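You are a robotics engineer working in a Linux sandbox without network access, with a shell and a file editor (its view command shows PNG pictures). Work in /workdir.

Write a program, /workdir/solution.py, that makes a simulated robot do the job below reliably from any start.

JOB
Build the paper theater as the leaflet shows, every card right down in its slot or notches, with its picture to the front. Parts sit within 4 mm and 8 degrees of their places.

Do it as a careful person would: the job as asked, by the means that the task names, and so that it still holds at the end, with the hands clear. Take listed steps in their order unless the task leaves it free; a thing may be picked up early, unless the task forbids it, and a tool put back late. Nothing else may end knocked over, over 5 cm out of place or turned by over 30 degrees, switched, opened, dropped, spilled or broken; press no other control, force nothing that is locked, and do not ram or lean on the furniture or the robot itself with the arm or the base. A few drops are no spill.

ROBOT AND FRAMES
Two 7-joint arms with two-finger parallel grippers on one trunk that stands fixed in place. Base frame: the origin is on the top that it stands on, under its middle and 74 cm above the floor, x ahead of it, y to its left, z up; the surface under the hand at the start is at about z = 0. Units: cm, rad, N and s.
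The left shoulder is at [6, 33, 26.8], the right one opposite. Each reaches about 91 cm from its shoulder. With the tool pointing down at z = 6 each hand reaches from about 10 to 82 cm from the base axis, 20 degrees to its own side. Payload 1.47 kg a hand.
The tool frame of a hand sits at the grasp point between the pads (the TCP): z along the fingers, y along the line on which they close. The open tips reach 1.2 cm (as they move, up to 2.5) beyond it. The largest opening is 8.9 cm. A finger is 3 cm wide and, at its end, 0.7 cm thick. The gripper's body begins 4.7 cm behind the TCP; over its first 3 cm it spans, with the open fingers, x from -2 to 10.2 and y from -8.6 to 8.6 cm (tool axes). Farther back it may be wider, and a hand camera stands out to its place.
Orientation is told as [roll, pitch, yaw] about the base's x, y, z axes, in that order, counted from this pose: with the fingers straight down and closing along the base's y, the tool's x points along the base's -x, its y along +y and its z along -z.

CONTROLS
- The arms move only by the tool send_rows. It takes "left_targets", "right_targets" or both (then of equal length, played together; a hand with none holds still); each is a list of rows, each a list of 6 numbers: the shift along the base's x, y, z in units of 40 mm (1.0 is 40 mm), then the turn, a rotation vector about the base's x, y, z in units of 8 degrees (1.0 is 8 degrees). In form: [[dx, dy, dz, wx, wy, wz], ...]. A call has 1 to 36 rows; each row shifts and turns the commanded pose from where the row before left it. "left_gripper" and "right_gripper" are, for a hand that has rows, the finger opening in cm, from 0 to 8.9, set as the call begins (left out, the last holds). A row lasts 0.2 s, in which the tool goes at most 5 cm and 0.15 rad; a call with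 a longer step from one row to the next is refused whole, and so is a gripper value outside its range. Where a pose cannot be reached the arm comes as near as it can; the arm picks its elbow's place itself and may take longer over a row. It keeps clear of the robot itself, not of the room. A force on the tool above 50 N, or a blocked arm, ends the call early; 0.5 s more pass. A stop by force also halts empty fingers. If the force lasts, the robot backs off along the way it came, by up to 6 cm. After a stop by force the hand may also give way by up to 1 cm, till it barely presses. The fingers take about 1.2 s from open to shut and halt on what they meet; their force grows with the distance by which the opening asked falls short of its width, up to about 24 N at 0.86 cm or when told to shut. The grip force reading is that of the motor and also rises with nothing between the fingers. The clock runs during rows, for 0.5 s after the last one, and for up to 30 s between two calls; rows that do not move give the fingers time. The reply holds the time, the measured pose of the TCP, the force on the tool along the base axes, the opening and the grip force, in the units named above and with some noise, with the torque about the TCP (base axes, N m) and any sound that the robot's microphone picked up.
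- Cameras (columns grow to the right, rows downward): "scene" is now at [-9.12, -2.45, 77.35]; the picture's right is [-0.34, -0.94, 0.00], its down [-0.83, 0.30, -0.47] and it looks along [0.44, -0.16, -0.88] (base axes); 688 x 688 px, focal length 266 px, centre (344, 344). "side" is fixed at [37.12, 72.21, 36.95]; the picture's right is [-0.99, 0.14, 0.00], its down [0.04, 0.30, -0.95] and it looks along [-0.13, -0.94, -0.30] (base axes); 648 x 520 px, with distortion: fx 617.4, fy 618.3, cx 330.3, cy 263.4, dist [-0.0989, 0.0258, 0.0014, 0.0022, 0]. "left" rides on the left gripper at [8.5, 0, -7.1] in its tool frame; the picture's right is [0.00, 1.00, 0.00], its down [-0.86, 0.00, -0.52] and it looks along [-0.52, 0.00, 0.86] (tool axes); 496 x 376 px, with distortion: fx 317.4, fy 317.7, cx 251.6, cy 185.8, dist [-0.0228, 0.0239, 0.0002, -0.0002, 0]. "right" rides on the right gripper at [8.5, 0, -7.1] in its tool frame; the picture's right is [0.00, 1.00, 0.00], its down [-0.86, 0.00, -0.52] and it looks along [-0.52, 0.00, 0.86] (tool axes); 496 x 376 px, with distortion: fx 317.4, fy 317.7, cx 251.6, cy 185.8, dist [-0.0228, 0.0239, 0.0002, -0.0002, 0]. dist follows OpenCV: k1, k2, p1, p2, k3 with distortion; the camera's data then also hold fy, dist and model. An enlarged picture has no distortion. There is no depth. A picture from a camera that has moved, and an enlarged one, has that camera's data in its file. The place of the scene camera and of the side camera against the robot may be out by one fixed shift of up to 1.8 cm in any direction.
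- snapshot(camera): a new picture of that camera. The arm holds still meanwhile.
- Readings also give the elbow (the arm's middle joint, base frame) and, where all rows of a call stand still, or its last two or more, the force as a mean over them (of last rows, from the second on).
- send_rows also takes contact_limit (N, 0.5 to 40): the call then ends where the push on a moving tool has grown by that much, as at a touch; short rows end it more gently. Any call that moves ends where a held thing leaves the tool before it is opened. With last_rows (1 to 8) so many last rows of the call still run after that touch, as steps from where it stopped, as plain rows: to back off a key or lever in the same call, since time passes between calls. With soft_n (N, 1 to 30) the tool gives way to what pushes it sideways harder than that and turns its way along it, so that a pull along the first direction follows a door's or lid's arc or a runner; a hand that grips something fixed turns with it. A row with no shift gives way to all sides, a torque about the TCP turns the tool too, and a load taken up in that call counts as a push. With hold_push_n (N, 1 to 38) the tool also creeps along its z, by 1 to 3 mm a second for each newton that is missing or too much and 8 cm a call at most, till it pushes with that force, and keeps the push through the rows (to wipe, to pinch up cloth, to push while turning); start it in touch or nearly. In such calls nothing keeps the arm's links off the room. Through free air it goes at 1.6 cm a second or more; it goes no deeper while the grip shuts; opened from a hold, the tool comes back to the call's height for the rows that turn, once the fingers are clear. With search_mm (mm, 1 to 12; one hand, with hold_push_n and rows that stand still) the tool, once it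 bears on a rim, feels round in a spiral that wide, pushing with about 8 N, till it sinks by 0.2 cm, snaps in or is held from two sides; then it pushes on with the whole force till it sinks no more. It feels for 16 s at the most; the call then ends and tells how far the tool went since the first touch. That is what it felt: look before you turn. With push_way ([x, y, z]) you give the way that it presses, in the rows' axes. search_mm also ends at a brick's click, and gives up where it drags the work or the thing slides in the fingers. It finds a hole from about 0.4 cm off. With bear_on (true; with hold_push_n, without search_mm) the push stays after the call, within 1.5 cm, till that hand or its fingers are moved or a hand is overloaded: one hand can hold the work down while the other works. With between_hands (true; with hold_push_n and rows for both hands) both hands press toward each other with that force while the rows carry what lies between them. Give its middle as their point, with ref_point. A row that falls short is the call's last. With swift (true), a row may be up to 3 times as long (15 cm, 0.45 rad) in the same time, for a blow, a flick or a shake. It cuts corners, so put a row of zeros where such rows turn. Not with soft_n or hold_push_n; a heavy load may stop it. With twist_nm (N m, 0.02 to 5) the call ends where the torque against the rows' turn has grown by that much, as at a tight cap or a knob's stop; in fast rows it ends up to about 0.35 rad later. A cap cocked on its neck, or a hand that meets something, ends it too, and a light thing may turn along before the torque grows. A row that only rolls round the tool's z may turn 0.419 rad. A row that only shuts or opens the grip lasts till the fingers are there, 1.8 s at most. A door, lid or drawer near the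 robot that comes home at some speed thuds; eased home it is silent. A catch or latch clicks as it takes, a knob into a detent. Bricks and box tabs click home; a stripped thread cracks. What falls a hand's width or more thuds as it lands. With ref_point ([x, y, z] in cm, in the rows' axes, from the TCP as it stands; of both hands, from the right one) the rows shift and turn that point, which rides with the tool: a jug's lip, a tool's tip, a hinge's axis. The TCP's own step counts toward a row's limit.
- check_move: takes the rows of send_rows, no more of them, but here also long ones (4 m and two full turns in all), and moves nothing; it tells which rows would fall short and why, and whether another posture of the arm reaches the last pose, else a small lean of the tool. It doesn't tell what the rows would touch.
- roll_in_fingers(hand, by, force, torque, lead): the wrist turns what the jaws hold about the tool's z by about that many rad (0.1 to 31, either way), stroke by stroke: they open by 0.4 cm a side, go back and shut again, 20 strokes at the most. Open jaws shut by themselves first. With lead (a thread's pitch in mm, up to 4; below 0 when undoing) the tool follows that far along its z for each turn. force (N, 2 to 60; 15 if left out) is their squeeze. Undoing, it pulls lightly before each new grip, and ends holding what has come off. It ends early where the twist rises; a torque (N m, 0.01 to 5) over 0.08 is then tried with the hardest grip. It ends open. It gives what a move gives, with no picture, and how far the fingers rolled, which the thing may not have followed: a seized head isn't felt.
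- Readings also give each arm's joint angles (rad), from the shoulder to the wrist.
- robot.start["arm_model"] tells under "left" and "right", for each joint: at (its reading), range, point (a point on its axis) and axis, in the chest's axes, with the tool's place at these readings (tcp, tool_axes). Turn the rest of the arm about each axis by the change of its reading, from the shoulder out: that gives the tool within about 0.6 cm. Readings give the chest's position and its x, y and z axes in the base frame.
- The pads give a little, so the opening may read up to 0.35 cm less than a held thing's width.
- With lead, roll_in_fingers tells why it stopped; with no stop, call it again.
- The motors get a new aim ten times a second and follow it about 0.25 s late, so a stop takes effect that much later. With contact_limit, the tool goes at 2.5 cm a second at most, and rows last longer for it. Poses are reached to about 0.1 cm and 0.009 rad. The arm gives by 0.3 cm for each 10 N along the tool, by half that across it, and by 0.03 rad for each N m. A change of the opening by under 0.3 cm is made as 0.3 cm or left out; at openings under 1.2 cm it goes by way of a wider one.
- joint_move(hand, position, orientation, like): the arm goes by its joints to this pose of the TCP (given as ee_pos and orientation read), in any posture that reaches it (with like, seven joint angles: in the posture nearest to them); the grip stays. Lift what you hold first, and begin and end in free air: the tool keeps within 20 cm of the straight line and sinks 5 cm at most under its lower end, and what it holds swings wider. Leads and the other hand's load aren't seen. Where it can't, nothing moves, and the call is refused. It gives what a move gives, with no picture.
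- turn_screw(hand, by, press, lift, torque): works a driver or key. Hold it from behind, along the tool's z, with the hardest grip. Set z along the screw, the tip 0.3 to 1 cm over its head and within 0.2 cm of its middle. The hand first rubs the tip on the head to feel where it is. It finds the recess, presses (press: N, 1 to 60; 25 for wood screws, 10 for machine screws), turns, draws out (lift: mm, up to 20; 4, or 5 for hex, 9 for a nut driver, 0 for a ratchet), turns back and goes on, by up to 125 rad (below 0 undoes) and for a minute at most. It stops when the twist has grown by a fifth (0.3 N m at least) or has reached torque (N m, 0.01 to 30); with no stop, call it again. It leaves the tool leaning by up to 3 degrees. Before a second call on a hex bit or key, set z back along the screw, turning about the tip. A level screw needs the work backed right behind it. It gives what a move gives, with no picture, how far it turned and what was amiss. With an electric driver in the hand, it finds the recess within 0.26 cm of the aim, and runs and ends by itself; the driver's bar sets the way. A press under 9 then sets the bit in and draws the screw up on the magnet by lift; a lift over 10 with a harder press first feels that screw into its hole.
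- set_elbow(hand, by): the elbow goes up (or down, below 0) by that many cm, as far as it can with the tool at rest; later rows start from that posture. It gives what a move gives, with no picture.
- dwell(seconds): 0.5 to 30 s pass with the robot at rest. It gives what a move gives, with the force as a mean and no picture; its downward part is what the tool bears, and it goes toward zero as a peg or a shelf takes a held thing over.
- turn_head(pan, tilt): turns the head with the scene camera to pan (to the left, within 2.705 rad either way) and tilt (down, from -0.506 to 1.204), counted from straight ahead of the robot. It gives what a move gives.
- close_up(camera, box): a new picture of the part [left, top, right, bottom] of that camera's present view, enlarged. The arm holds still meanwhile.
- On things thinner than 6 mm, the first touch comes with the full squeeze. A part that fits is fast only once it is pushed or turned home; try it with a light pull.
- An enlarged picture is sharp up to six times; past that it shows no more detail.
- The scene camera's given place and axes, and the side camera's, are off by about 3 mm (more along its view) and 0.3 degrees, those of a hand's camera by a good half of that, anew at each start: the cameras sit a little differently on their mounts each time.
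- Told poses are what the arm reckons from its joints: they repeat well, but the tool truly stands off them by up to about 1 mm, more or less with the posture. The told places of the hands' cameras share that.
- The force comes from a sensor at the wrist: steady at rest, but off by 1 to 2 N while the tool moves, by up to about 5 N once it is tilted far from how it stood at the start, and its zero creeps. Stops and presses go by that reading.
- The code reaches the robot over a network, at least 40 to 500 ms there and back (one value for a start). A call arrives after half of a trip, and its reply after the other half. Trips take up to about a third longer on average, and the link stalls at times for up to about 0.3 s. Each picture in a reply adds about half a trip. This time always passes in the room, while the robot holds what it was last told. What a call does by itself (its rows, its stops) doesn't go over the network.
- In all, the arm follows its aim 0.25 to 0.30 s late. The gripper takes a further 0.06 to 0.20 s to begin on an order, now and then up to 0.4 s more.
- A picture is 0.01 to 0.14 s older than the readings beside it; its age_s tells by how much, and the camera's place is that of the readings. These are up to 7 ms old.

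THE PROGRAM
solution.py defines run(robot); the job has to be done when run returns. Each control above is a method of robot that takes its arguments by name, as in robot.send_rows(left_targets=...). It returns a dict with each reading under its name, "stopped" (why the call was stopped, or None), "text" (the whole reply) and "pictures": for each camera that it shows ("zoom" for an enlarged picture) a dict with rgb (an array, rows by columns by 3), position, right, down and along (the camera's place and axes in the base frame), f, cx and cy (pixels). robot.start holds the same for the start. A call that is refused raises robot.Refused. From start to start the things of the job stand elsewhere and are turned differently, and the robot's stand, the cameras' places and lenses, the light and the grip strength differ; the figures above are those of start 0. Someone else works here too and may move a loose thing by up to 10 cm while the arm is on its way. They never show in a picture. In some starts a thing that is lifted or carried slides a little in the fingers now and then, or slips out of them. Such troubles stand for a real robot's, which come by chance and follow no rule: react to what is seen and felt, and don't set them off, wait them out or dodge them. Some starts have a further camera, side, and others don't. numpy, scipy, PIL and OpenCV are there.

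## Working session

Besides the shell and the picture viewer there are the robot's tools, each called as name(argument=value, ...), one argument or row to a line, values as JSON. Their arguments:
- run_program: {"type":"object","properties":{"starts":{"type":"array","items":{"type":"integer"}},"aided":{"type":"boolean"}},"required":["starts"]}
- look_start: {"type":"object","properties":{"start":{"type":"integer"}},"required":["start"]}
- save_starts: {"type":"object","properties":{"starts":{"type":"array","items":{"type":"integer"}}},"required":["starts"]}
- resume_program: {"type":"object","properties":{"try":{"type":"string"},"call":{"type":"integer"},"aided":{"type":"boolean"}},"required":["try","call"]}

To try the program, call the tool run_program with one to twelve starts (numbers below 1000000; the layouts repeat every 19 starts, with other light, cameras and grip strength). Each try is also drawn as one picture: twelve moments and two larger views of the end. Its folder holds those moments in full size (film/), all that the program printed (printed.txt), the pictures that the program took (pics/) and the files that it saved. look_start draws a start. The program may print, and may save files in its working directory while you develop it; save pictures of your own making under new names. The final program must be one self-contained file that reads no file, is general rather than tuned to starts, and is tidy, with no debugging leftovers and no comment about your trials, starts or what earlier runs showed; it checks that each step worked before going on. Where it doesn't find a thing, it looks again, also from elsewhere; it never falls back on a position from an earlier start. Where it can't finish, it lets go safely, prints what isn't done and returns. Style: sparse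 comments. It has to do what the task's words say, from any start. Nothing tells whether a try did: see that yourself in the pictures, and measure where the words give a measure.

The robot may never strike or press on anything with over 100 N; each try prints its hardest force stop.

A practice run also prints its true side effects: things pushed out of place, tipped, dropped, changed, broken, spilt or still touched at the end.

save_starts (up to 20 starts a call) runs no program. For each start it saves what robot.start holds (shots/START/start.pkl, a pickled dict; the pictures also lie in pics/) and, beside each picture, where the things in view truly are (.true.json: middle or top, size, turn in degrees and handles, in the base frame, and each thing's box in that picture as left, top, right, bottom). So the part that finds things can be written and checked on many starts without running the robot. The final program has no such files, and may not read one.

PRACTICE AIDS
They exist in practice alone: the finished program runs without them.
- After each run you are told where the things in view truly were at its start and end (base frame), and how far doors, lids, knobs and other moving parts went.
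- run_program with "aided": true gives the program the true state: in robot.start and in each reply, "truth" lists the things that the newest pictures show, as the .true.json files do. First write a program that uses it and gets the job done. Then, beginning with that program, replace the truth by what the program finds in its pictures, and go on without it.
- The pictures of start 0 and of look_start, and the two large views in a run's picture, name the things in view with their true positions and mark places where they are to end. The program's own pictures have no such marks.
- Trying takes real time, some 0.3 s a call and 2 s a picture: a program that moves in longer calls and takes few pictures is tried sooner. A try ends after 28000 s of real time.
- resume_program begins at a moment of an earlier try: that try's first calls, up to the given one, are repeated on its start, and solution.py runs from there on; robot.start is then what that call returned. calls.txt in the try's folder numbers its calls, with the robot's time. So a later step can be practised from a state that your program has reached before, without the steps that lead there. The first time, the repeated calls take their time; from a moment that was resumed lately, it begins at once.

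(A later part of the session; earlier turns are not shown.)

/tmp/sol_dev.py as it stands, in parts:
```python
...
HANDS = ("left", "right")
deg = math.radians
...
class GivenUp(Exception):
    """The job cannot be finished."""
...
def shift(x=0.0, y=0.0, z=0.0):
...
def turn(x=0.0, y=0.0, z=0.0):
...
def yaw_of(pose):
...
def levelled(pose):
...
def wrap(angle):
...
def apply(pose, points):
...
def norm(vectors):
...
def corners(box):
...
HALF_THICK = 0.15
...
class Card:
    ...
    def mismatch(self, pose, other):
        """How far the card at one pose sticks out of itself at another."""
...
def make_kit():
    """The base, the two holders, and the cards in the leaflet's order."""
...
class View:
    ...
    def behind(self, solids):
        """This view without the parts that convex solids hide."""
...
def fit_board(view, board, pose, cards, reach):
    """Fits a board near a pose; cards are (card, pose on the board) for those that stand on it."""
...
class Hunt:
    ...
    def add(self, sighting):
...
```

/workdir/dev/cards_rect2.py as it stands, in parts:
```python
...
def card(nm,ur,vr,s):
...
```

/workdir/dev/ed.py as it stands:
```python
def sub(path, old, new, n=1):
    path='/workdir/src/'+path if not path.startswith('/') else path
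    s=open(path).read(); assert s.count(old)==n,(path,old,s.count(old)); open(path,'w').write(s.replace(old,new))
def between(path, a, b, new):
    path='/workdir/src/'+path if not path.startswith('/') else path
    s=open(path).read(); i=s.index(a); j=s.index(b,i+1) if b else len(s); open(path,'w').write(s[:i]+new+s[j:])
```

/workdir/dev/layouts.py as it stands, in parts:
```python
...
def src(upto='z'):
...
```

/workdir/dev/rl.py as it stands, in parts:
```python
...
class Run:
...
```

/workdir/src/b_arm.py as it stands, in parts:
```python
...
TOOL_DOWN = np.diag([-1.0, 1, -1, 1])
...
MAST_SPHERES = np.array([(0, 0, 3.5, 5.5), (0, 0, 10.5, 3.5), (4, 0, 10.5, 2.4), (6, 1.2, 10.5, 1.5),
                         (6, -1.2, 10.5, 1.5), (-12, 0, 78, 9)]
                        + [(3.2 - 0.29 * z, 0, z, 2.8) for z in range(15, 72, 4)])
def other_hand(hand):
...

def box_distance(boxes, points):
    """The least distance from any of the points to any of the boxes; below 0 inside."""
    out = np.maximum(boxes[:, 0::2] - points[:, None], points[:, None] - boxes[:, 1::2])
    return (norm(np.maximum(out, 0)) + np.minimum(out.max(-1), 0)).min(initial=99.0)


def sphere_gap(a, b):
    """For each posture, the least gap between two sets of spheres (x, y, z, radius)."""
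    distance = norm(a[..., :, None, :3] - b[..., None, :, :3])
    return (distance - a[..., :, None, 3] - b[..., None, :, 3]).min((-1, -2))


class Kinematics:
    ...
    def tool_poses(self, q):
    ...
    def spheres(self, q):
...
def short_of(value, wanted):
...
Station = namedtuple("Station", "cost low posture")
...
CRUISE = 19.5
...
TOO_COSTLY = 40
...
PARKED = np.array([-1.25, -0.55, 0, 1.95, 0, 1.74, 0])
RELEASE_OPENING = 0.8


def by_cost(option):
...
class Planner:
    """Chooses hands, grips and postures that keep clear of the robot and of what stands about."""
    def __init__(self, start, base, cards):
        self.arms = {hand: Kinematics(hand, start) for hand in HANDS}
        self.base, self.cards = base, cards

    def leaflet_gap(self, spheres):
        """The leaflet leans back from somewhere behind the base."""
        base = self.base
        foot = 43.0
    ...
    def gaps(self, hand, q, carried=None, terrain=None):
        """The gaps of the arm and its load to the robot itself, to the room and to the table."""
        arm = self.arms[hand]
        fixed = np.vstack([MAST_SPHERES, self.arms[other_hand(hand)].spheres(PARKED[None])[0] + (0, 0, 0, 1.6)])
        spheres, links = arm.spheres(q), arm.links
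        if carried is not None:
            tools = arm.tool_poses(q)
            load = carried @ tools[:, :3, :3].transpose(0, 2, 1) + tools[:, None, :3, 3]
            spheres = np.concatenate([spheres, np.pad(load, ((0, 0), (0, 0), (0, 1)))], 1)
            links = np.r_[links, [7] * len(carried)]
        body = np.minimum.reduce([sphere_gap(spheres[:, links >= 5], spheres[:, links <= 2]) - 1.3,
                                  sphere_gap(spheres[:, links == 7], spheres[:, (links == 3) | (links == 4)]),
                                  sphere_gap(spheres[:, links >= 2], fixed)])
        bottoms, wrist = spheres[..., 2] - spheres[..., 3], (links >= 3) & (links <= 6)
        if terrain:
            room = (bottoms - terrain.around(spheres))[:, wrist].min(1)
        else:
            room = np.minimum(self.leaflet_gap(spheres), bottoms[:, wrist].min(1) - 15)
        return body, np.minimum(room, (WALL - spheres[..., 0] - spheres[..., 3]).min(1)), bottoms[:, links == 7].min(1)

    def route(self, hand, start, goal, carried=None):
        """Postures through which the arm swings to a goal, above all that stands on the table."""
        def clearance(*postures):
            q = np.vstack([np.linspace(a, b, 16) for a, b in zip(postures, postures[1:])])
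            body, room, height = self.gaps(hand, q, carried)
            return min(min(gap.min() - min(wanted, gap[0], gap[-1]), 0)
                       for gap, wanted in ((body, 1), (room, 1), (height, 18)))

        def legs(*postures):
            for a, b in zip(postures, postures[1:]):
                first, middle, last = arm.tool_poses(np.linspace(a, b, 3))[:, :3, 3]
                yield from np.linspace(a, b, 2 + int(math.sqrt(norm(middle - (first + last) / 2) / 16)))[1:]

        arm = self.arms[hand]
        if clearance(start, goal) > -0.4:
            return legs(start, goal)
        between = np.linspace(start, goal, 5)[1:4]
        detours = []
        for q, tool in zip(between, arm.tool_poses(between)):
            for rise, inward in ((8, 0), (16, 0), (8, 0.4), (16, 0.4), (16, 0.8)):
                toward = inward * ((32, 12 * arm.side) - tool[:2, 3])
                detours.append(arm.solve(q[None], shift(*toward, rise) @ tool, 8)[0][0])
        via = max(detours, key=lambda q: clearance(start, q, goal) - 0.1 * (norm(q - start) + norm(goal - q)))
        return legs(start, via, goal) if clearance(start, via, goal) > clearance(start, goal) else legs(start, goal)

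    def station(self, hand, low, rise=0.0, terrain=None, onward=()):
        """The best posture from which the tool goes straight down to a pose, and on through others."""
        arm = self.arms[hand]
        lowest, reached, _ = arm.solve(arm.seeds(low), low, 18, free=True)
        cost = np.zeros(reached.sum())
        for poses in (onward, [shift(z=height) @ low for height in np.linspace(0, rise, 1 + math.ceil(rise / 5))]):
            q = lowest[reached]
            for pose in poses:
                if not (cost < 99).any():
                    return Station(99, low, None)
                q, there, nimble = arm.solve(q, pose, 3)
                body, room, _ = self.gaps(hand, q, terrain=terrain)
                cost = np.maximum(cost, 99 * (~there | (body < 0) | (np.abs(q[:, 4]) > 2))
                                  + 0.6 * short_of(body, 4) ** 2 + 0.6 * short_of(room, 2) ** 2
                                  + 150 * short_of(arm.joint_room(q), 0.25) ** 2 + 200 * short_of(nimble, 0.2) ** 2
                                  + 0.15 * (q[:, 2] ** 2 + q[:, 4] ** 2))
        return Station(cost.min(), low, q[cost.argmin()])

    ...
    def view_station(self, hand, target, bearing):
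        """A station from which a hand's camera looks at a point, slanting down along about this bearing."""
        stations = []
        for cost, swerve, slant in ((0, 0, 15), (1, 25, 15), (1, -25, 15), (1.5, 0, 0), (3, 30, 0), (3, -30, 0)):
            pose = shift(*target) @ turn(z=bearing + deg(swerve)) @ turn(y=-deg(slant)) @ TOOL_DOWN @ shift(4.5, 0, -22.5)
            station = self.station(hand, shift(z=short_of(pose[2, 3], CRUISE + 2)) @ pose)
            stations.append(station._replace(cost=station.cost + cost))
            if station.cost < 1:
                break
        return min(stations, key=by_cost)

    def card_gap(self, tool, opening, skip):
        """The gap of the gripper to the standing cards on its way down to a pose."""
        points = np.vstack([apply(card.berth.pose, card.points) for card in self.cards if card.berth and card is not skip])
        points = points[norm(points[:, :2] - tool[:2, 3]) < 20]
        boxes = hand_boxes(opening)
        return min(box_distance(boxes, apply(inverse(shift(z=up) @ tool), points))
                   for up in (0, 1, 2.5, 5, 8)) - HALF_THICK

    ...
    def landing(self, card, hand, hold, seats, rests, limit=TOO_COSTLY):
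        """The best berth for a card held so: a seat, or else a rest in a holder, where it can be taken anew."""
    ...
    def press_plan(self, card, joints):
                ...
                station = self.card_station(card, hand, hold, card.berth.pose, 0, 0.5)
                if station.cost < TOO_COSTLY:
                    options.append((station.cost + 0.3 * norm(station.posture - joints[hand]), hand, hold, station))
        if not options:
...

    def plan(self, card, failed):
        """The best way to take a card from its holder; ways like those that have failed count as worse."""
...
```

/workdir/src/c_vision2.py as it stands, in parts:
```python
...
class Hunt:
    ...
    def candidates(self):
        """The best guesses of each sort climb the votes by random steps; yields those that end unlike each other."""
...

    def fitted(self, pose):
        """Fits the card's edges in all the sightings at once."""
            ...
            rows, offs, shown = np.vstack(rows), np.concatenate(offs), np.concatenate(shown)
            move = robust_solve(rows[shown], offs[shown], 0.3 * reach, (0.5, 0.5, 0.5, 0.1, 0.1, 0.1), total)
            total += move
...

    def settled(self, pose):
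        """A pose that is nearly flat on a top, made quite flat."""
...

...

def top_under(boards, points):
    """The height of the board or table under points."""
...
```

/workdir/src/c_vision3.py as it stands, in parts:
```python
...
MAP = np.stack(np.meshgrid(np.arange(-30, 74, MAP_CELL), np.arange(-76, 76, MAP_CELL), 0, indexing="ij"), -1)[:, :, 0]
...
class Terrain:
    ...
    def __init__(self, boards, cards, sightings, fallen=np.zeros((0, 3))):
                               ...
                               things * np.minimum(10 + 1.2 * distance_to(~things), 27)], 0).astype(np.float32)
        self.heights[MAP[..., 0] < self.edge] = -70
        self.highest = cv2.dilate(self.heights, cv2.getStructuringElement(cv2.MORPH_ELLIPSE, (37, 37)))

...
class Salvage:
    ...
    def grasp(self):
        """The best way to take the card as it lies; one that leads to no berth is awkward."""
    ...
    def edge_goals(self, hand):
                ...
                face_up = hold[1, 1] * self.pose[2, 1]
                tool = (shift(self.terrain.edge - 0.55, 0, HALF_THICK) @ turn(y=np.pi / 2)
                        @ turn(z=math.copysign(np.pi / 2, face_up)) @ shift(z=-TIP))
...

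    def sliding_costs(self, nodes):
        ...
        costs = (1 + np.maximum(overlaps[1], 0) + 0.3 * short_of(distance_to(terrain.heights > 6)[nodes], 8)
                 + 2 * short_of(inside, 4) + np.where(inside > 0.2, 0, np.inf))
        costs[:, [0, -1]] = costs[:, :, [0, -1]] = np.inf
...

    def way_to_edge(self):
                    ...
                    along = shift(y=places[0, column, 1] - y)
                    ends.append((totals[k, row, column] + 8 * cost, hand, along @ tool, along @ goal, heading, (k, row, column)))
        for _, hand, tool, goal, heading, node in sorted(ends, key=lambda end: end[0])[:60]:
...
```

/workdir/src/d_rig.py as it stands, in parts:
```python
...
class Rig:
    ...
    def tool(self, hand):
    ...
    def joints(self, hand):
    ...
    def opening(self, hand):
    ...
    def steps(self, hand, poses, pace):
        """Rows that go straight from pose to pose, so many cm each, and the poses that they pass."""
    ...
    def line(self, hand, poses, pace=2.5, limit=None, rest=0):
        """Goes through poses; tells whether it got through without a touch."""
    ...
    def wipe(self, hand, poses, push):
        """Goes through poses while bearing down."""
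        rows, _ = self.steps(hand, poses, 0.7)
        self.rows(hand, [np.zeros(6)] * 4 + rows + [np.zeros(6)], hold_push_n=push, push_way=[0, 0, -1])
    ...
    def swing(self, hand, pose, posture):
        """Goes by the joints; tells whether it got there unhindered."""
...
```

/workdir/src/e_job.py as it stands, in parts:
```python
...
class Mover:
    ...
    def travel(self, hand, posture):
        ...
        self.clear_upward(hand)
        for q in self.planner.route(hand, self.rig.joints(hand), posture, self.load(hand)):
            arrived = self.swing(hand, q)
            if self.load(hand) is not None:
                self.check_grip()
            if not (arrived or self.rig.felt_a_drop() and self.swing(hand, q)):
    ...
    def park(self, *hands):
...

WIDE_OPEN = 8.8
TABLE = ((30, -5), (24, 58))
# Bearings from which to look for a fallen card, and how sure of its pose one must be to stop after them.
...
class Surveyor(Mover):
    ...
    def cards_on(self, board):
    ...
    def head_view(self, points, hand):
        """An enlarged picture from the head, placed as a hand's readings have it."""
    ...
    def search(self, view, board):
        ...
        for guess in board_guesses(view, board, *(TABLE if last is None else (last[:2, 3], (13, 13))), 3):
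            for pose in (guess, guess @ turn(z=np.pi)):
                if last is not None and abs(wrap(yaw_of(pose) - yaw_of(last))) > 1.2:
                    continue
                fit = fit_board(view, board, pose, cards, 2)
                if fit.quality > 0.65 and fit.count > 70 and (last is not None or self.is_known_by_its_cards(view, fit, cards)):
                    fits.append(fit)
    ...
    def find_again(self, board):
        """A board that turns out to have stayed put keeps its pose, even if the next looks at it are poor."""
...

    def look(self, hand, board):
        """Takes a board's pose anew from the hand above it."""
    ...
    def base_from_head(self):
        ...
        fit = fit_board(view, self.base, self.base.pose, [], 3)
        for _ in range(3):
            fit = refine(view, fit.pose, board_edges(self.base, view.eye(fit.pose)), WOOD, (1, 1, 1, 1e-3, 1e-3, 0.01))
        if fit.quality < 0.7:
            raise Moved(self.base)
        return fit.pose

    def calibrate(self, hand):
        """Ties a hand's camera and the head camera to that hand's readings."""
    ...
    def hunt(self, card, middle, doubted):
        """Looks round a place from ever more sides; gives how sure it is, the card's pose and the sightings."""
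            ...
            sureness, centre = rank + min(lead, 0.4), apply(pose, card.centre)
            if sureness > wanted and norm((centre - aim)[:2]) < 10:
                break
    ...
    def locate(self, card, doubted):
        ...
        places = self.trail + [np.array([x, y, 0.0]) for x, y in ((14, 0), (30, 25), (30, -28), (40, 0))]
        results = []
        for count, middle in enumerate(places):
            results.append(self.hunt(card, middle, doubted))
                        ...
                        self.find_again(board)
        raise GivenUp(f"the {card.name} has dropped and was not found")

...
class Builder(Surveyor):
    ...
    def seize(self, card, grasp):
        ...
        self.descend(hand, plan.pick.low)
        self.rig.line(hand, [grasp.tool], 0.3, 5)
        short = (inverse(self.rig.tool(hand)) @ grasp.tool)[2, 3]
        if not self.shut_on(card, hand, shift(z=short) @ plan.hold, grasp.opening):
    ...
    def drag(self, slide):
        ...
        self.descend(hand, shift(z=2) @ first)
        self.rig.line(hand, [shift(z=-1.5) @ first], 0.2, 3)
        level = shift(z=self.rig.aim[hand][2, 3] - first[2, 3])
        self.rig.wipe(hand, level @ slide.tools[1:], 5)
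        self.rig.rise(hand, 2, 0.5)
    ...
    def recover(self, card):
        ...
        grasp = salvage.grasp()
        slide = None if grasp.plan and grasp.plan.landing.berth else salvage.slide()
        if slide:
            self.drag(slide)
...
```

```bash
cd /workdir && export OMP_NUM_THREADS=1 OPENBLAS_NUM_THREADS=1 && python3 - <<'E'
import sys; sys.path.insert(0,'dev')
from ed import *
between('b_arm.py','    def route(','    def station(','''    def route(self, hand, start, goal, carried):
        """Postures through which the arm swings to a goal, clear of the robot and above all that stands about."""
        def lacks(paths):
            q = np.linspace(paths[:, :-1], paths[:, 1:], 9, axis=2)
            gaps = np.transpose(self.gaps(hand, q.reshape(-1, 7), carried))
            return short_of(gaps, (2, 1, 18)).reshape(len(paths), -1, 3)

        arm, path = self.arms[hand], np.linspace(start, goal, 4)
        lack = lacks(path[None])[0]
        allowed = np.minimum(np.maximum(lack[0], lack[-1]), (1.5, 9, 9)) + 0.4
        if (lack < allowed).all():
            path = path[[0, -1]]
        for spread in [0.5, 0.35, 0.2, 0.1] * 4 if len(path) > 2 else ():
            paths = np.tile(path, (40, 1, 1))
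            changes = self.random.normal(size=(39, 2, 7)) + 1.5 * self.random.normal(size=(39, 1, 7))
            paths[1:, 1:3] += spread * changes * (self.random.random((39, 1, 7)) < 0.45) * (0.5, 0.5, 0.5, 0.5, 0.7, 0.7, 1.5)
            paths = np.clip(paths, arm.low + 0.03, arm.high - 0.03)
            lack = lacks(paths)
            best = (lack.sum(2).mean(1) * 4 + lack.max(1).sum(1) + norm(np.diff(paths, axis=1)).sum(1)).argmin()
            path = paths[best]
            if spread < 0.15 and (lack[best] < allowed).all():
                break
        for a, b in zip(path, path[1:]):
            first, middle, last = arm.tool_poses(np.linspace(a, b, 3))[:, :3, 3]
            yield from np.linspace(a, b, 2 + int(math.sqrt(norm(middle - (first + last) / 2) / 16)))[1:]

''')
sub('b_arm.py','''        self.base, self.cards = base, cards
''','''        self.base, self.cards = base, cards
        self.random = np.random.default_rng(0)
        self.fixed = {hand: np.vstack([MAST_SPHERES, self.arms[other_hand(hand)].spheres(PARKED[None])[0] + (0, 0, 0, 2.2)])
                      for hand in HANDS}
''')
sub('b_arm.py','''        fixed = np.vstack([MAST_SPHERES, self.arms[other_hand(hand)].spheres(PARKED[None])[0] + (0, 0, 0, 1.6)])
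''','')
sub('b_arm.py','sphere_gap(spheres[:, links >= 2], fixed)','sphere_gap(spheres[:, links >= 2], self.fixed[hand])')
sub('b_arm.py','''    distance = norm(a[..., :, None, :3] - b[..., None, :, :3])
    return (distance - a''','''    p, q = a[..., :3], b[..., :3]
    distance = np.sqrt(np.abs((p * p).sum(-1)[..., None] + (q * q).sum(-1)[..., None, :] - 2 * p @ q.swapaxes(-1, -2)))
    return (distance - a''')
E
cat > dev/t_route.py <<'E'
import sys,time; sys.path.insert(0,'/workdir/dev')
from rl import *
S=src('d')
for run in sys.argv[1:]:
    R=Run(run); base,H,C=S.make_kit(); P=S.Planner(R.start,base,C); last=R.start; jobs=[]; cur=None
    for n,name,k,r in R.log:
        if name=='joint_move':
            if cur is None: cur=[n,k['hand'],np.array(last[k['hand']+'_joint angles']),None,last[k['hand']+'_opening']]
            elif cur[1]!=k['hand']: jobs.append(cur); cur=[n,k['hand'],np.array(last[k['hand']+'_joint angles']),None,last[k['hand']+'_opening']]
            cur[3]=np.array(k['like'])
            if 'refused' in r: jobs.append(cur[:3]+[S.PARKED,cur[4]])
        elif cur: jobs.append(cur); cur=None
        if 'left_ee_pos' in r: last=r
    out=[]; nd=0; seen=set()
    for n,hand,a,b,o in jobs:
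        key=(*a.round(1),*b.round(1))
        if key in seen: continue
        seen.add(key)
        load=np.array([(0,s*(o/2+5.25),-4.7) for s in (-1,1)])
        t=time.time(); legs=[a]+list(P.route(hand,a,b,load)); t=time.time()-t
        q=np.vstack([np.linspace(x,y,20) for x,y in zip(legs,legs[1:])]); g=np.array(P.gaps(hand,q,load)); g0=np.array(P.gaps(hand,np.linspace(a,b,30),load))
        L=sum(S.norm(x-y) for x,y in zip(legs,legs[1:]))-S.norm(a-b)
        if L>1e-3: nd+=1; print(n,hand[0],'straight',g0.min(1).round(1),'ends',np.minimum(g[:,0],g[:,-1]).round(1),'new',g.min(1).round(1),'extra %.1f legs %d t%.1f'%(L,len(legs)-1,t))
    print(run,len(seen),'routes',nd,'detours')
E
python3 dev/t_route.py 020_start6 020_start13 017_start18 | head -70
```

```text
14 l straight [15.   0.3 33.2] ends [15.   8.5 33.2] new [15.   1.2 33.2] extra 0.1 legs 3 t0.2
105 l straight [-0.6  6.9 18.8] ends [-0.6 22.6 18.8] new [-0.6  7.8 18.8] extra 0.0 legs 3 t0.5
113 r straight [-4.1 11.5 19.8] ends [ 2.5 11.5 19.8] new [ 2.3 11.5 19.8] extra 0.5 legs 3 t0.1
118 r straight [ 0.5 14.7 19.7] ends [ 3.4 14.7 19.7] new [ 3.4 14.7 19.7] extra 0.2 legs 3 t0.2
134 r straight [-3.6 12.7 19.8] ends [ 3.  12.7 19.8] new [ 2.   9.5 19.8] extra 0.5 legs 3 t0.2
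141 l straight [-0.5  5.  14.9] ends [ 0.2 23.5 19.7] new [-0.2  3.8 18.2] extra 0.8 legs 3 t0.3
150 l straight [-0.9  5.2 15.4] ends [ 0.9 23.4 19.5] new [-0.8  4.7 18.1] extra 1.9 legs 4 t0.1
159 r straight [-3.1 14.3 19.8] ends [ 1.5 14.3 19.8] new [ 1.5 13.  19.8] extra 1.2 legs 3 t0.1
167 r straight [-2.1 15.4 19.7] ends [ 1.4 15.4 19.7] new [ 1.4 15.4 19.7] extra 0.1 legs 3 t0.1
183 r straight [-3.6 15.5 19.8] ends [ 0.3 15.5 19.8] new [ 0.3 15.5 19.8] extra 1.2 legs 3 t0.1
191 r straight [-5.8 22.9 19.8] ends [ 1.  22.9 19.8] new [ 1.   4.  19.8] extra 2.4 legs 3 t0.1
197 r straight [-2.7 22.6 19.8] ends [ 4.  22.6 19.8] new [ 2.6 13.9 19.8] extra 0.9 legs 3 t0.1
201 r straight [-5.9  5.3 18.4] ends [ 5.4  5.3 18.4] new [ 2.3  5.3 18.4] extra 1.2 legs 3 t0.2
209 r straight [-5.   6.4 19.5] ends [ 4.   6.4 19.5] new [-4.6  6.4 19.5] extra 1.0 legs 4 t0.5
209 r straight [-3.9  6.4 19.5] ends [-3.6  6.4 19.5] new [-3.6  6.4 19.5] extra 0.9 legs 3 t0.5
213 r straight [-4.5 11.3 21.9] ends [-0.5 11.3 21.9] new [-0.5 11.3 21.9] extra 1.0 legs 4 t0.5
213 r straight [-4.7 11.3 21.9] ends [-3.4 11.3 21.9] new [-4.7 11.3 20.3] extra 1.9 legs 3 t0.5
229 r straight [-5.2 11.3 21.9] ends [-5.2 11.3 21.9] new [-5.3 11.3 21.5] extra 1.4 legs 3 t0.5
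309 r straight [-4.6 11.3 21.9] ends [-1.3 11.3 21.9] new [-4.3 11.3 21.9] extra 2.3 legs 3 t0.6
020_start6 56 routes 19 detours
2 r straight [15.  -1.  22.1] ends [15.   9.  22.1] new [15.   1.4 22.1] extra 0.1 legs 3 t0.1
15 l straight [15.   0.3 33.2] ends [15.   8.5 33.2] new [15.   1.  26.2] extra 0.2 legs 3 t0.1
51 r straight [-0.6 23.  19.2] ends [-0.5 23.  19.2] new [-0.5 15.4 19.2] extra 0.2 legs 3 t0.5
54 r straight [-0.5 23.  19.2] ends [-0.5 23.  19.2] new [-0.5 14.4 18.3] extra 0.1 legs 3 t0.5
101 r straight [-0.5  7.1 19.3] ends [-0.5 23.1 19.3] new [-0.5  7.9 19.3] extra 0.0 legs 3 t0.5
145 l straight [-3.3 16.3 19.5] ends [ 6.4 16.3 19.8] new [ 2.2 16.3 19.8] extra 0.4 legs 3 t0.1
154 l straight [-4.9 14.  19.5] ends [ 7.  15.9 19.5] new [ 3.1  9.  19.5] extra 1.6 legs 3 t0.2
163 l straight [-4.9 12.2 19.8] ends [ 5.7 12.2 19.8] new [ 4.3 12.2 19.8] extra 0.4 legs 3 t0.1
171 l straight [-4.2 11.7 19.5] ends [ 5.8 11.7 19.5] new [-5.1  6.8 18.1] extra 0.4 legs 4 t0.5
171 l straight [-2.5 11.7 19.5] ends [-2.5 11.7 19.5] new [-2.5 11.7 19.5] extra 0.6 legs 3 t0.5
175 l straight [-4.1 12.6 21.8] ends [-1.1 14.9 21.8] new [-5.2  7.1 21.8] extra 0.7 legs 4 t0.5
184 l straight [-1.  16.6 19.4] ends [ 4.5 16.6 19.8] new [ 2.3 12.  19.8] extra 0.2 legs 3 t0.1
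188 l straight [-2.6 22.1 19.8] ends [ 4.5 22.1 19.8] new [ 2.2 15.1 19.8] extra 0.6 legs 3 t0.1
193 l straight [-4.9 18.9 18.6] ends [ 4.5 18.9 19.7] new [ 2.  18.9 19.7] extra 0.6 legs 3 t0.1
202 l straight [-4.8 15.9 19.5] ends [ 7.3 16.4 19.5] new [ 2.8 16.4 19.5] extra 0.5 legs 3 t0.1
211 l straight [-1.3 16.7 19.8] ends [-1.3 16.7 19.8] new [-1.3 16.1 19.6] extra 0.2 legs 3 t0.5
225 l straight [-1.2 16.8 19.8] ends [-1.2 16.8 19.8] new [-1.2 16.8 19.8] extra 0.2 legs 3 t0.5
230 l straight [-1.  17.1 32.2] ends [-1.  25.4 32.2] new [-1.  17.2 32.2] extra 0.0 legs 3 t0.5
239 l straight [-1.  16.8 19.5] ends [ 4.5 16.8 19.8] new [ 3.1 16.8 19.8] extra 0.2 legs 3 t0.1
243 l straight [-2.4 21.7 19.8] ends [ 5.1 21.7 19.8] new [ 2.2  7.3 19.8] extra 0.9 legs 3 t0.1
248 l straight [-2.6 22.9 19.5] ends [ 5.  22.9 19.7] new [ 2.1 19.6 19.7] extra 1.3 legs 3 t0.2
252 l straight [-3.9 22.9 19.8] ends [ 2.4 22.9 19.8] new [ 2.3 13.2 19.8] extra 1.7 legs 3 t0.1
263 l straight [-0.7 16.4 19.4] ends [ 4.5 16.4 19.8] new [ 1.9 16.4 18. ] extra 0.3 legs 3 t0.1
274 r straight [ 1.1 10.1 19.8] ends [ 2.  22.9 19.8] new [ 1.6 14.7 19.8] extra 0.1 legs 3 t0.1
278 r straight [ 1.3 20.7 19.4] ends [ 2.  20.7 19.8] new [ 2.  20.7 18.2] extra 0.1 legs 3 t0.1
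282 r straight [-7.1 20.7 19. ] ends [ 1.4 20.7 19.8] new [ 0.7 20.7 19.8] extra 1.1 legs 3 t0.5
286 r straight [ 0.4 22.6 19.4] ends [ 1.3 22.9 19.8] new [ 0.7 22.1 18.9] extra 0.0 legs 3 t0.5
290 r straight [-5.5 11.8 19.8] ends [-5.5 21.5 19.8] new [-5.5 10.3 19.8] extra 0.2 legs 4 t0.5
298 r straight [-4.8 20.5 19.8] ends [ 0.8 20.5 19.8] new [-4.4 20.5 19.8] extra 1.8 legs 4 t0.5
300 r straight [-0.1  5.   8.1] ends [-0.1 16.9 19.8] new [-0.1  4.8 18.2] extra 0.4 legs 6 t0.1
306 r straight [-0.  22.9 19.8] ends [-0.  22.9 19.8] new [-0.  22.9 19.8] extra 0.1 legs 3 t0.5
310 r straight [-1.7 22.9 19.8] ends [ 0.  22.9 19.8] new [ 0.  22.9 19.8] extra 0.3 legs 3 t0.5
313 r straight [ 1.5 22.9 19.8] ends [ 2.  22.9 19.8] new [ 2.  22.9 19.8] extra 0.1 legs 3 t0.1
322 l straight [-4.9 13.8 22. ] ends [ 5.2 18.3 22. ] new [ 2.8 12.6 22. ] extra 1.1 legs 4 t0.1
331 l straight [-5.4 13.5 19.5] ends [ 5.3 15.8 19.5] new [ 2.   9.  18.5] extra 1.1 legs 3 t0.1
365 l straight [-0.7 16.4 19.5] ends [ 4.5 16.4 19.8] new [ 2.7 14.2 19.8] extra 0.2 legs 3 t0.1
376 r straight [ 1.1 10.1 19.8] ends [ 2.  22.9 19.8] new [ 2.  13.8 19.8] extra 0.2 legs 3 t0.1
384 r straight [-7.4 20.7 18. ] ends [ 1.5 20.7 19.7] new [ 0.8 20.7 19.7] extra 2.1 legs 3 t0.5
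388 r straight [-0.4 21.8 18.8] ends [ 1.6 22.9 19.8] new [ 0.2 22.7 19.6] extra 0.2 legs 3 t0.5
393 r straight [-3.4 12.5 19.9] ends [-3.4 20.6 19.9] new [-3.7 12.4 19.9] extra 0.1 legs 4 t0.5
405 r straight [-0.2 22.9 19.8] ends [-0.2 22.9 19.8] new [-0.2 22.9 19.8] extra 0.1 legs 3 t0.6
409 r straight [-0.2  8.5 21.8] ends [-0.2 25.6 21.8] new [-0.2  9.1 21.8] extra 0.0 legs 3 t0.5
411 l straight [-4.  16.2 22. ] ends [ 6.1 17.1 22. ] new [ 1.3 11.7 22. ] extra 0.9 legs 3 t0.1
420 l straight [-5.2 14.6 19.6] ends [ 6.2 14.6 19.6] new [ 1.6 14.6 19.6] extra 0.6 legs 3 t0.1
429 l straight [ 2.1 -1.   3.6] ends [ 2.2 16.6 19.7] new [ 1.7 14.4 19.7] extra 0.6 legs 4 t0.1
438 l straight [1.8 6.9 9.4] ends [ 1.8 17.6 19.5] new [ 1.8 17.6 19.5] extra 0.5 legs 3 t0.1
448 l straight [-4.2  5.3 18.4] ends [ 6.2  5.3 18.4] new [ 5.8  5.3 18.4] extra 0.4 legs 3 t0.1
456 l straight [-5.2  6.6 19.6] ends [ 4.5  6.6 19.6] new [ 2.   6.6 19.6] extra 1.5 legs 3 t0.1
456 l straight [-3.2  6.6 19.6] ends [-3.2  6.6 19.6] new [-3.2  6.6 19.6] extra 0.6 legs 3 t0.5
461 l straight [-5.  12.  23.4] ends [-1.2 12.  23.4] new [-4.8 11.  23.4] extra 1.0 legs 3 t0.5
```

```bash
cd /workdir && export OMP_NUM_THREADS=1 OPENBLAS_NUM_THREADS=1 && python3 - <<'E'
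import sys; sys.path.insert(0,'dev')
from ed import *
between('b_arm.py','    def route(','    def station(','''    def lacks(self, hand, paths, carried):
        """How much the three gaps fall short along paths of postures."""
        q = np.linspace(paths[:, :-1], paths[:, 1:], 12, axis=2)
        gaps = np.transpose(self.gaps(hand, q.reshape(-1, 7), carried))
        return short_of(gaps, (2, 1, 18)).reshape(len(paths), -1, 3)

    def detour(self, hand, straight, carried, allowed):
        """Bends a path by random changes of its inner postures, till it is clear."""
        arm, paths = self.arms[hand], straight[None]
        for spread in [0.5, 0.25, 0.1] + [1.2, 1.2, 0.6, 0.3, 0.15, 0.1] * 8:
            tries = paths[self.random.integers(len(paths), size=60)] if spread < 1 else np.tile(straight, (120, 1, 1))
            changes = self.random.normal(size=(len(tries), 2, 7)) + 1.5 * self.random.normal(size=(len(tries), 1, 7))
            changes *= self.random.random((len(tries), 1, 7)) < 0.5
            tries[:, 1:3] += spread * changes * (0.3, 0.5, 0.5, 0.5, 0.6, 0.6, 1.2)
            paths = np.vstack([paths, np.clip(tries, arm.low + 0.03, arm.high - 0.03)])
            lack = self.lacks(hand, paths, carried)
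            costs = 4 * lack.sum(2).mean(1) + 2 * lack.max(1).sum(1) + norm(np.diff(paths, axis=1)).sum(1)
            order = np.argsort(costs + 3 * (lack > allowed).any((1, 2)))
            paths = paths[order[:8]]
            if spread == 0.1 and (lack[order[0]] <= allowed).all():
                break
        return paths[0]

    def route(self, hand, start, goal, carried):
        """Postures through which the arm swings to a goal, clear of the robot and above all that stands about."""
        path = np.linspace(start, goal, 4)
        lack = self.lacks(hand, path[None], carried)[0]
        allowed = np.maximum(lack[0], lack[-1]) + 0.5
        path = path[[0, -1]] if (lack < np.minimum(allowed, (2, 9, 9))).all() else self.detour(hand, path, carried, allowed)
        for a, b in zip(path, path[1:]):
            first, middle, last = self.arms[hand].tool_poses(np.linspace(a, b, 3))[:, :3, 3]
            yield from np.linspace(a, b, 2 + int(math.sqrt(norm(middle - (first + last) / 2) / 16)))[1:]

''')
sub('/workdir/dev/t_route.py',"if L>1e-3: nd+=1; print(","nd+=L>1e-3\n        if t>0.8 or (g.min(1)<np.minimum(np.minimum(g[:,0],g[:,-1]),(2,1,18))-0.6).any() or L>2.5: print(")
E
python3 dev/t_route.py 020_start6 020_start13 017_start18 017_start13 018_start27 018_start31 | head -70
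```

```text
150 l straight [-0.9  5.2 15.4] ends [ 0.9 23.4 19.5] new [ 0.9 11.7 19.5] extra 1.7 legs 3 t1.1
191 r straight [-5.8 22.9 19.8] ends [ 1.  22.9 19.8] new [ 1.  21.  19.8] extra 2.6 legs 3 t1.0
209 r straight [-5.   6.4 19.5] ends [ 4.   6.4 19.5] new [ 2.6  6.4 19.5] extra 2.1 legs 3 t1.8
213 r straight [-4.5 11.3 21.9] ends [-0.5 11.3 21.9] new [-0.5 11.3 21.9] extra 2.2 legs 4 t0.9
213 r straight [-4.7 11.3 21.9] ends [-3.4 11.3 21.9] new [-3.4 11.3 21.9] extra 2.6 legs 3 t0.3
309 r straight [-4.6 11.3 21.9] ends [-1.3 11.3 21.9] new [-1.3 11.3 21.9] extra 4.0 legs 3 t1.1
020_start6 56 routes 19 detours
154 l straight [-4.9 14.  19.5] ends [ 7.  15.9 19.5] new [ 2.4 15.9 19.5] extra 1.4 legs 4 t1.0
171 l straight [-4.2 11.7 19.5] ends [ 5.8 11.7 19.5] new [ 4.5 11.7 19.5] extra 3.7 legs 5 t1.1
175 l straight [-4.1 12.6 21.8] ends [-1.1 14.9 21.8] new [-1.2 14.9 21.8] extra 2.7 legs 6 t1.0
252 l straight [-3.9 22.9 19.8] ends [ 2.4 22.9 19.8] new [ 1.3  7.6 19.8] extra 2.6 legs 3 t0.2
282 r straight [-7.1 20.7 19. ] ends [ 1.4 20.7 19.8] new [ 1.  20.7 19.8] extra 2.5 legs 3 t1.7
286 r straight [ 0.4 22.6 19.4] ends [ 1.3 22.9 19.8] new [ 0.7 21.1 19.8] extra 0.4 legs 3 t6.1
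298 r straight [-4.8 20.5 19.8] ends [ 0.8 20.5 19.8] new [-4.5  2.8 19. ] extra 2.5 legs 4 t5.5
322 l straight [-4.9 13.8 22. ] ends [ 5.2 18.3 22. ] new [ 3.6  8.9 22. ] extra 4.3 legs 5 t1.0
331 l straight [-5.4 13.5 19.5] ends [ 5.3 15.8 19.5] new [ 2.2 13.4 19.5] extra 1.3 legs 4 t0.9
384 r straight [-7.4 20.7 18. ] ends [ 1.5 20.7 19.7] new [ 0.8 20.7 19.7] extra 0.9 legs 3 t5.6
388 r straight [-0.4 21.8 18.8] ends [ 1.6 22.9 19.8] new [ 0.8 22.9 19.8] extra 0.6 legs 3 t5.3
456 l straight [-5.2  6.6 19.6] ends [ 4.5  6.6 19.6] new [ 2.3  6.6 19.6] extra 1.9 legs 4 t0.9
461 l straight [-5.  12.  23.4] ends [-1.2 12.  23.4] new [-1.2  2.9 23.4] extra 3.7 legs 5 t1.0
525 l straight [-5.6 12.  23.4] ends [-4.1 12.  23.4] new [-5.7 12.  22.1] extra 2.1 legs 3 t0.2
020_start13 98 routes 52 detours
017_start18 60 routes 1 detours
017_start13 70 routes 4 detours
018_start27 134 routes 6 detours
018_start31 117 routes 8 detours
```

```bash
cd /workdir && export OMP_NUM_THREADS=1 OPENBLAS_NUM_THREADS=1 && python3 - <<'E'
import sys; sys.path.insert(0,'dev')
from ed import *
sub('b_arm.py','def station(self, hand, low, rise=0.0, terrain=None, onward=()):','def station(self, hand, low, rise=0.0, terrain=None, onward=(), carried=None):')
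sub('b_arm.py','self.gaps(hand, q, terrain=terrain)','self.gaps(hand, q, carried, terrain)')
sub('b_arm.py','''def box_distance(''','''def knuckles(opening):
    return np.array([(0, side * (opening / 2 + 5.25), -4.7) for side in (-1, 1)])


def box_distance(''')
between('b_arm.py','''        stations = []
        for cost, swerve''','    def card_gap','''        best = Station(8, None, None)
        for cost, swerve, slant in ((0, 0, 15), (1, 25, 15), (1, -25, 15), (1.5, 0, 0), (3, 40, 10), (3, -40, 10)):
            pose = shift(*target) @ turn(z=bearing + deg(swerve)) @ turn(y=-deg(slant)) @ TOOL_DOWN @ shift(4.5, 0, -22.5)
            if cost < best.cost and pose[0, 3] > 6:
                station = self.station(hand, shift(z=short_of(pose[2, 3], CRUISE + 2)) @ pose, carried=knuckles(WIDE_OPEN))
                best = min(best, station._replace(cost=station.cost + cost), key=by_cost)
        return best

''')
sub('b_arm.py','RELEASE_OPENING = 0.8\n','RELEASE_OPENING = 0.8\nWIDE_OPEN = 8.8\n')
sub('e_job.py','WIDE_OPEN = 8.8\n','')
sub('e_job.py','''            if station.cost < TOO_COSTLY:
                with contextlib''','''            if station.posture is not None:
                with contextlib''')
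sub('e_job.py','''        for q in self.planner.route(hand, self.rig.joints(hand), posture, self.load(hand)):
            arrived = self.swing(hand, q)
            if self.load(hand) is not None:
''','''        load = self.load(hand)
        for q in self.planner.route(hand, self.rig.joints(hand), posture, knuckles(self.rig.opening(hand)) if load is None else load):
            arrived = self.swing(hand, q)
            if load is not None:
''')
sub('e_job.py','''        self.rig.line(hand, [shift(z=-1.5) @ first], 0.2, 3)''','''        self.rig.line(hand, [shift(z=-1.5) @ first], 0.2, 6)''')
sub('e_job.py','''level @ slide.tools[1:], 5)''','''level @ slide.tools[1:], 12)''')
sub('d_rig.py','''self.steps(hand, poses, 0.7)''','''self.steps(hand, poses, 0.6)''')
sub('e_job.py','''        self.rig.line(hand, [grasp.tool], 0.3, 5)
''','''        if not self.rig.line(hand, [grasp.tool], 0.3, 4):
            self.rig.aim[hand] = self.rig.tool(hand)
            self.rig.line(hand, [self.rig.aim[hand] @ shift(z=-0.12)])
''')
sub('e_job.py','''            if sureness > wanted and norm((centre - aim)[:2]) < 10:''','''            if sureness > wanted and norm((centre - aim)[:2]) < 10 and len(hunt.sightings) > 1:''')
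between('e_job.py','''        results = []
        for count''','''        raise GivenUp(f"the {card''','''        self.check_boards()
        results = []
        for count, middle in enumerate(places):
            results.append(self.hunt(card, middle, doubted))
            sureness, pose, sightings = max(results, key=lambda result: result[0])
            if sureness > max(0.8 - 0.07 * count, 0.55):
                return pose, sightings
''')
sub('e_job.py','''    def look(self, hand, board):''','''    def check_boards(self):
        """Looks from the head whether the boards still stand where they did."""
        self.park(*HANDS)
        view = self.head_view(np.vstack([apply(board.pose, corners((-11, 11, -9, 9, 0, 0))) for board in self.boards]), HANDS[0])
        view = view.behind([corners(np.repeat(sphere[:3], 2) + np.tile([-1, 1], 3) * sphere[3])
                            for arm in self.planner.arms.values() for sphere in arm.spheres(PARKED[None])[0]])
        for board in self.boards:
            if fit_board(view, board, board.pose, self.cards_on(board), 0).quality < 0.55:
                with contextlib.suppress(Trouble):
                    self.find_again(board)

    def look(self, hand, board):''')
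sub('e_job.py','''            for pose in (guess, guess @ turn(z=np.pi)):
                if last is not None and abs(wrap(yaw_of(pose) - yaw_of(last))) > 1.2:
                    continue
                fit = fit_board(view, board, pose, cards, 2)
''','''            for _ in range(3):
                guess = guess @ turn(z=np.pi)
                if last is not None and abs(wrap(yaw_of(guess) - yaw_of(last))) > 1.2:
                    continue
                fit = fit_board(view, board, guess, cards, 2)
                guess = levelled(fit.pose) if fit.quality > 0.65 else guess
''')
sub('e_job.py','''        slide = None if grasp.plan and grasp.plan.landing.berth else salvage.slide()
''','''        is_easy = grasp.plan and grasp.plan.landing.berth and grasp.cost - grasp.plan.landing.cost < 11
        slide = None if is_easy else salvage.slide()
''')
# hunt
sub('c_vision2.py','''    def fitted(self, pose):''','''    def fitted(self, pose, prior):''')
sub('c_vision2.py','''0.3 * reach, (0.5, 0.5, 0.5, 0.1, 0.1, 0.1), total)''','''0.3 * reach, prior, total)''')
between('c_vision2.py','    def settled(','def top_under','''    def fits(self):
        """The candidates, fitted freely and, where they lie low, flat on what is under them, with their ranks."""
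        for guess, score in self.candidates():
            pose, quality, _ = self.fitted(guess, (0.5, 0.5, 0.5, 0.1, 0.1, 0.1))
            yield quality + score / 3, pose
            centre, normal = apply(pose, self.centre), pose[:3, 1] * np.sign(pose[2, 1])
            level = top_under(self.boards, centre) + HALF_THICK
            if normal[2] > 0.85 and abs(centre[2] - level) < 1.2:
                righting = np.cross(normal, (0, 0, 1)) / np.sinc(math.acos(min(normal[2], 1)) / np.pi)
                flat = shift(*centre[:2], level) @ turn(*righting) @ shift(*-centre) @ pose
                pose, quality, _ = self.fitted(flat, (0.5, 0.5, 1e-4, 1e-5, 1e-5, 0.1))
                if top_under(self.boards, apply(pose, self.card.inside)).max() < level:
                    yield quality + score / 3 + 0.08, pose

    def unsteadiness(self, pose, props):
        """From 0 to 1, by how far the card's middle lies outside of the places where something bears it."""
        points = apply(pose, self.card.points)
        borne = np.minimum(points[:, 2] - top_under(self.boards, points), props.query(points)[0] - 0.2) < 0.55
        if not borne.any():
            return 1
        hull = cv2.convexHull(np.float32(points[borne, :2]))
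        return np.clip(-cv2.pointPolygonTest(hull, apply(pose, self.centre)[:2].tolist(), True) - 0.8, 0, 1)

    def verdict(self, standing, doubted):
        """The likeliest pose, its rank and its lead; an unsteady pose, or one that came to nothing, ranks lower."""
        props = KDTree(np.vstack([(0, 0, 0)] + [apply(card.berth.pose, card.points) for card in standing]))
        ranked = [(rank - 0.25 * self.unsteadiness(pose, props) - 0.08 * sum(self.card.mismatch(pose, other) < 0.3 for other in doubted), pose)
                  for rank, pose in self.fits()]
        rank, pose = max(ranked, key=lambda item: item[0])
        rival = max([other_rank for other_rank, other in ranked if self.card.mismatch(pose, other) > 1.5], default=0)
        return pose, rank, rank - rival


''')
sub('c_vision3.py','self.heights[MAP[..., 0] < self.edge] = -70','self.heights[MAP[..., 0] < self.edge + 0.25] = -70')
sub('c_vision3.py','self.terrain.edge - 0.55','self.terrain.edge - 0.3')
sub('c_vision3.py','''                 + 2 * short_of(inside, 4) +''','''                 + 0.4 * short_of(norm(MAP[nodes] - (2, 0, 0)), 13) + 2 * short_of(inside, 4) +''')
sub('c_vision3.py','''                    ends.append((totals[k, row, column] + 8 * cost, hand,''','''                    off_middle = abs(along[1, 3]) - 16
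                    ends.append((totals[k, row, column] + 8 * cost + 0.5 * off_middle ** 2, hand,''')
E
(python3 dev/t_verd.py 0 > /tmp/v0.txt 2>&1 &  python3 dev/t_verd.py 1 > /tmp/v1.txt 2>&1; wait); cat /tmp/v0.txt /tmp/v1.txt | sed 's/ | ok  /|/g; s/ e0\.[0-3]//g' | paste - - | column -t -s$'\t'
```

```text
bash: column: command not found
```

```bash
cd /workdir && cat /tmp/v0.txt /tmp/v1.txt | sed 's/ | ok  /|/g; s/ e0\.[0-3]//g'; grep -n "def fits\|def unsteadiness\|def check_boards\|def detour\|def knuckles" src/*.py
```

```text
3:0   toadsto |r1.57 l0.85|r1.57 l0.85|r1.57 l0.85
3:2   moon ha |r0.98 l0.14|r0.98 l0.14|r0.98 l0.14
21:0  hedgeho |r1.39 l0.88|r1.38 l0.54|r1.36 l0.54
21:2  fence   |r1.03 l0.15 e0.4|r0.88 l0.13|r0.92 l0.17
21:4  moon ha |r0.95 l0.44|r0.89 l0.41|r0.96 l0.46
24:0  hill    |r0.99 l0.23 e0.4|r0.86 l0.22 e0.4|r0.97 l0.18
27:0  hill    |r0.97 l0.13 e0.7|r1.03 l0.20 e0.6|r1.02 l0.19 e0.4
27:2  toadsto |r1.08 l0.31|r1.07 l0.45|r1.08 l0.49
27:4  left ra |r1.25 l0.43|r1.13 l0.42|r1.15 l0.53
27:7  cloud h |r1.44 l0.56|r1.46 l0.58|r1.45 l0.59
28:1  pine tr |r1.18 l0.14|r1.22 l0.53|r1.28 l0.68
28:3  hedgeho |r0.61 l0.09 e0.5|r0.72 l0.25|r0.84 l0.33
29:0  cottage |r1.40 l0.80|r1.46 l0.90|r1.50 l0.90
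29:2  toadsto |r1.38 l0.40|r1.45 l0.54|r1.51 l0.62
29:4  right r |r1.09 l0.36|r0.94 l0.29|r1.01 l0.18
29:6  cloud h |r1.17 l0.66|r1.16 l0.63|r1.17 l0.72
31:1  toadsto |r1.21 l0.16|r1.30 l0.43|r1.33 l0.64
31:3  left ra  | BAD r0.56 l0.03 e23.9 | BAD r0.64 l0.05 e13.4 | BAD r0.54 l0.01 e24.1
31:6  cloud h |r1.17 l0.41|r1.05 l0.50|r1.10 l0.54
3:1   right r  | BAD r0.71 l0.10 e1.3 | BAD r0.71 l0.10 e1.3 | BAD r0.71 l0.10 e1.3
20:0  cottage  | BAD r0.65 l0.14 e1.1 | BAD r0.56 l0.02 e1.0 | BAD r0.67 l0.09 e1.0
21:1  toadsto |r1.02 l0.38|r0.88 l0.22|r1.04 l0.36
21:3  right r  | BAD r0.97 l0.29 e1.3 | BAD r0.82 l0.31 e1.3|r0.87 l0.27
21:5  cloud h |r1.54 l0.68|r1.45 l0.73|r1.47 l0.73
24:1  pine tr  | BAD r0.95 l0.23 e1.9 | BAD r0.90 l0.18 e1.9 | BAD r1.02 l0.34 e1.9
27:1  hedgeho |r0.88 l0.42|r0.88 l0.38|r0.91 l0.39
27:3  fence    | BAD r0.26 l0.05 e12.5|r0.93 l0.52 e0.4|r0.91 l0.45
27:6  moon ha |r0.97 l0.30|r0.92 l0.53|r1.02 l0.49
28:0  hill    |r1.07 l0.28|r1.10 l0.35|r1.27 l0.56
28:2  cottage |r1.02 l0.31|r0.91 l0.21|r1.00 l0.36
28:4  toadsto |r0.83 l0.23|r0.72 l0.01|r0.95 l0.21
29:1  hedgeho |r0.98 l0.33|r1.04 l0.43|r1.02 l0.49
29:3  fence   |r1.30 l0.54 e0.5|r1.25 l0.57|r1.28 l0.51
29:5  moon ha |r1.10 l0.33|r0.98 l0.50|r1.04 l0.45
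31:0  night s |r1.21 l0.17|r1.19 l0.15|r1.28 l0.16
31:2  stage a  | BAD r0.51 l0.00 e27.4 | BAD r0.42 l0.00 e28.7 | BAD r0.40 l0.01 e29.5
31:5  moon ha |r1.18 l0.58|r1.06 l0.50|r1.14 l0.50
src/b_arm.py:43:def knuckles(opening):
src/b_arm.py:206:    def detour(self, hand, straight, carried, allowed):
src/c_vision2.py:231:    def fits(self):
src/c_vision2.py:245:    def unsteadiness(self, pose, props):
src/e_job.py:172:    def check_boards(self):
```

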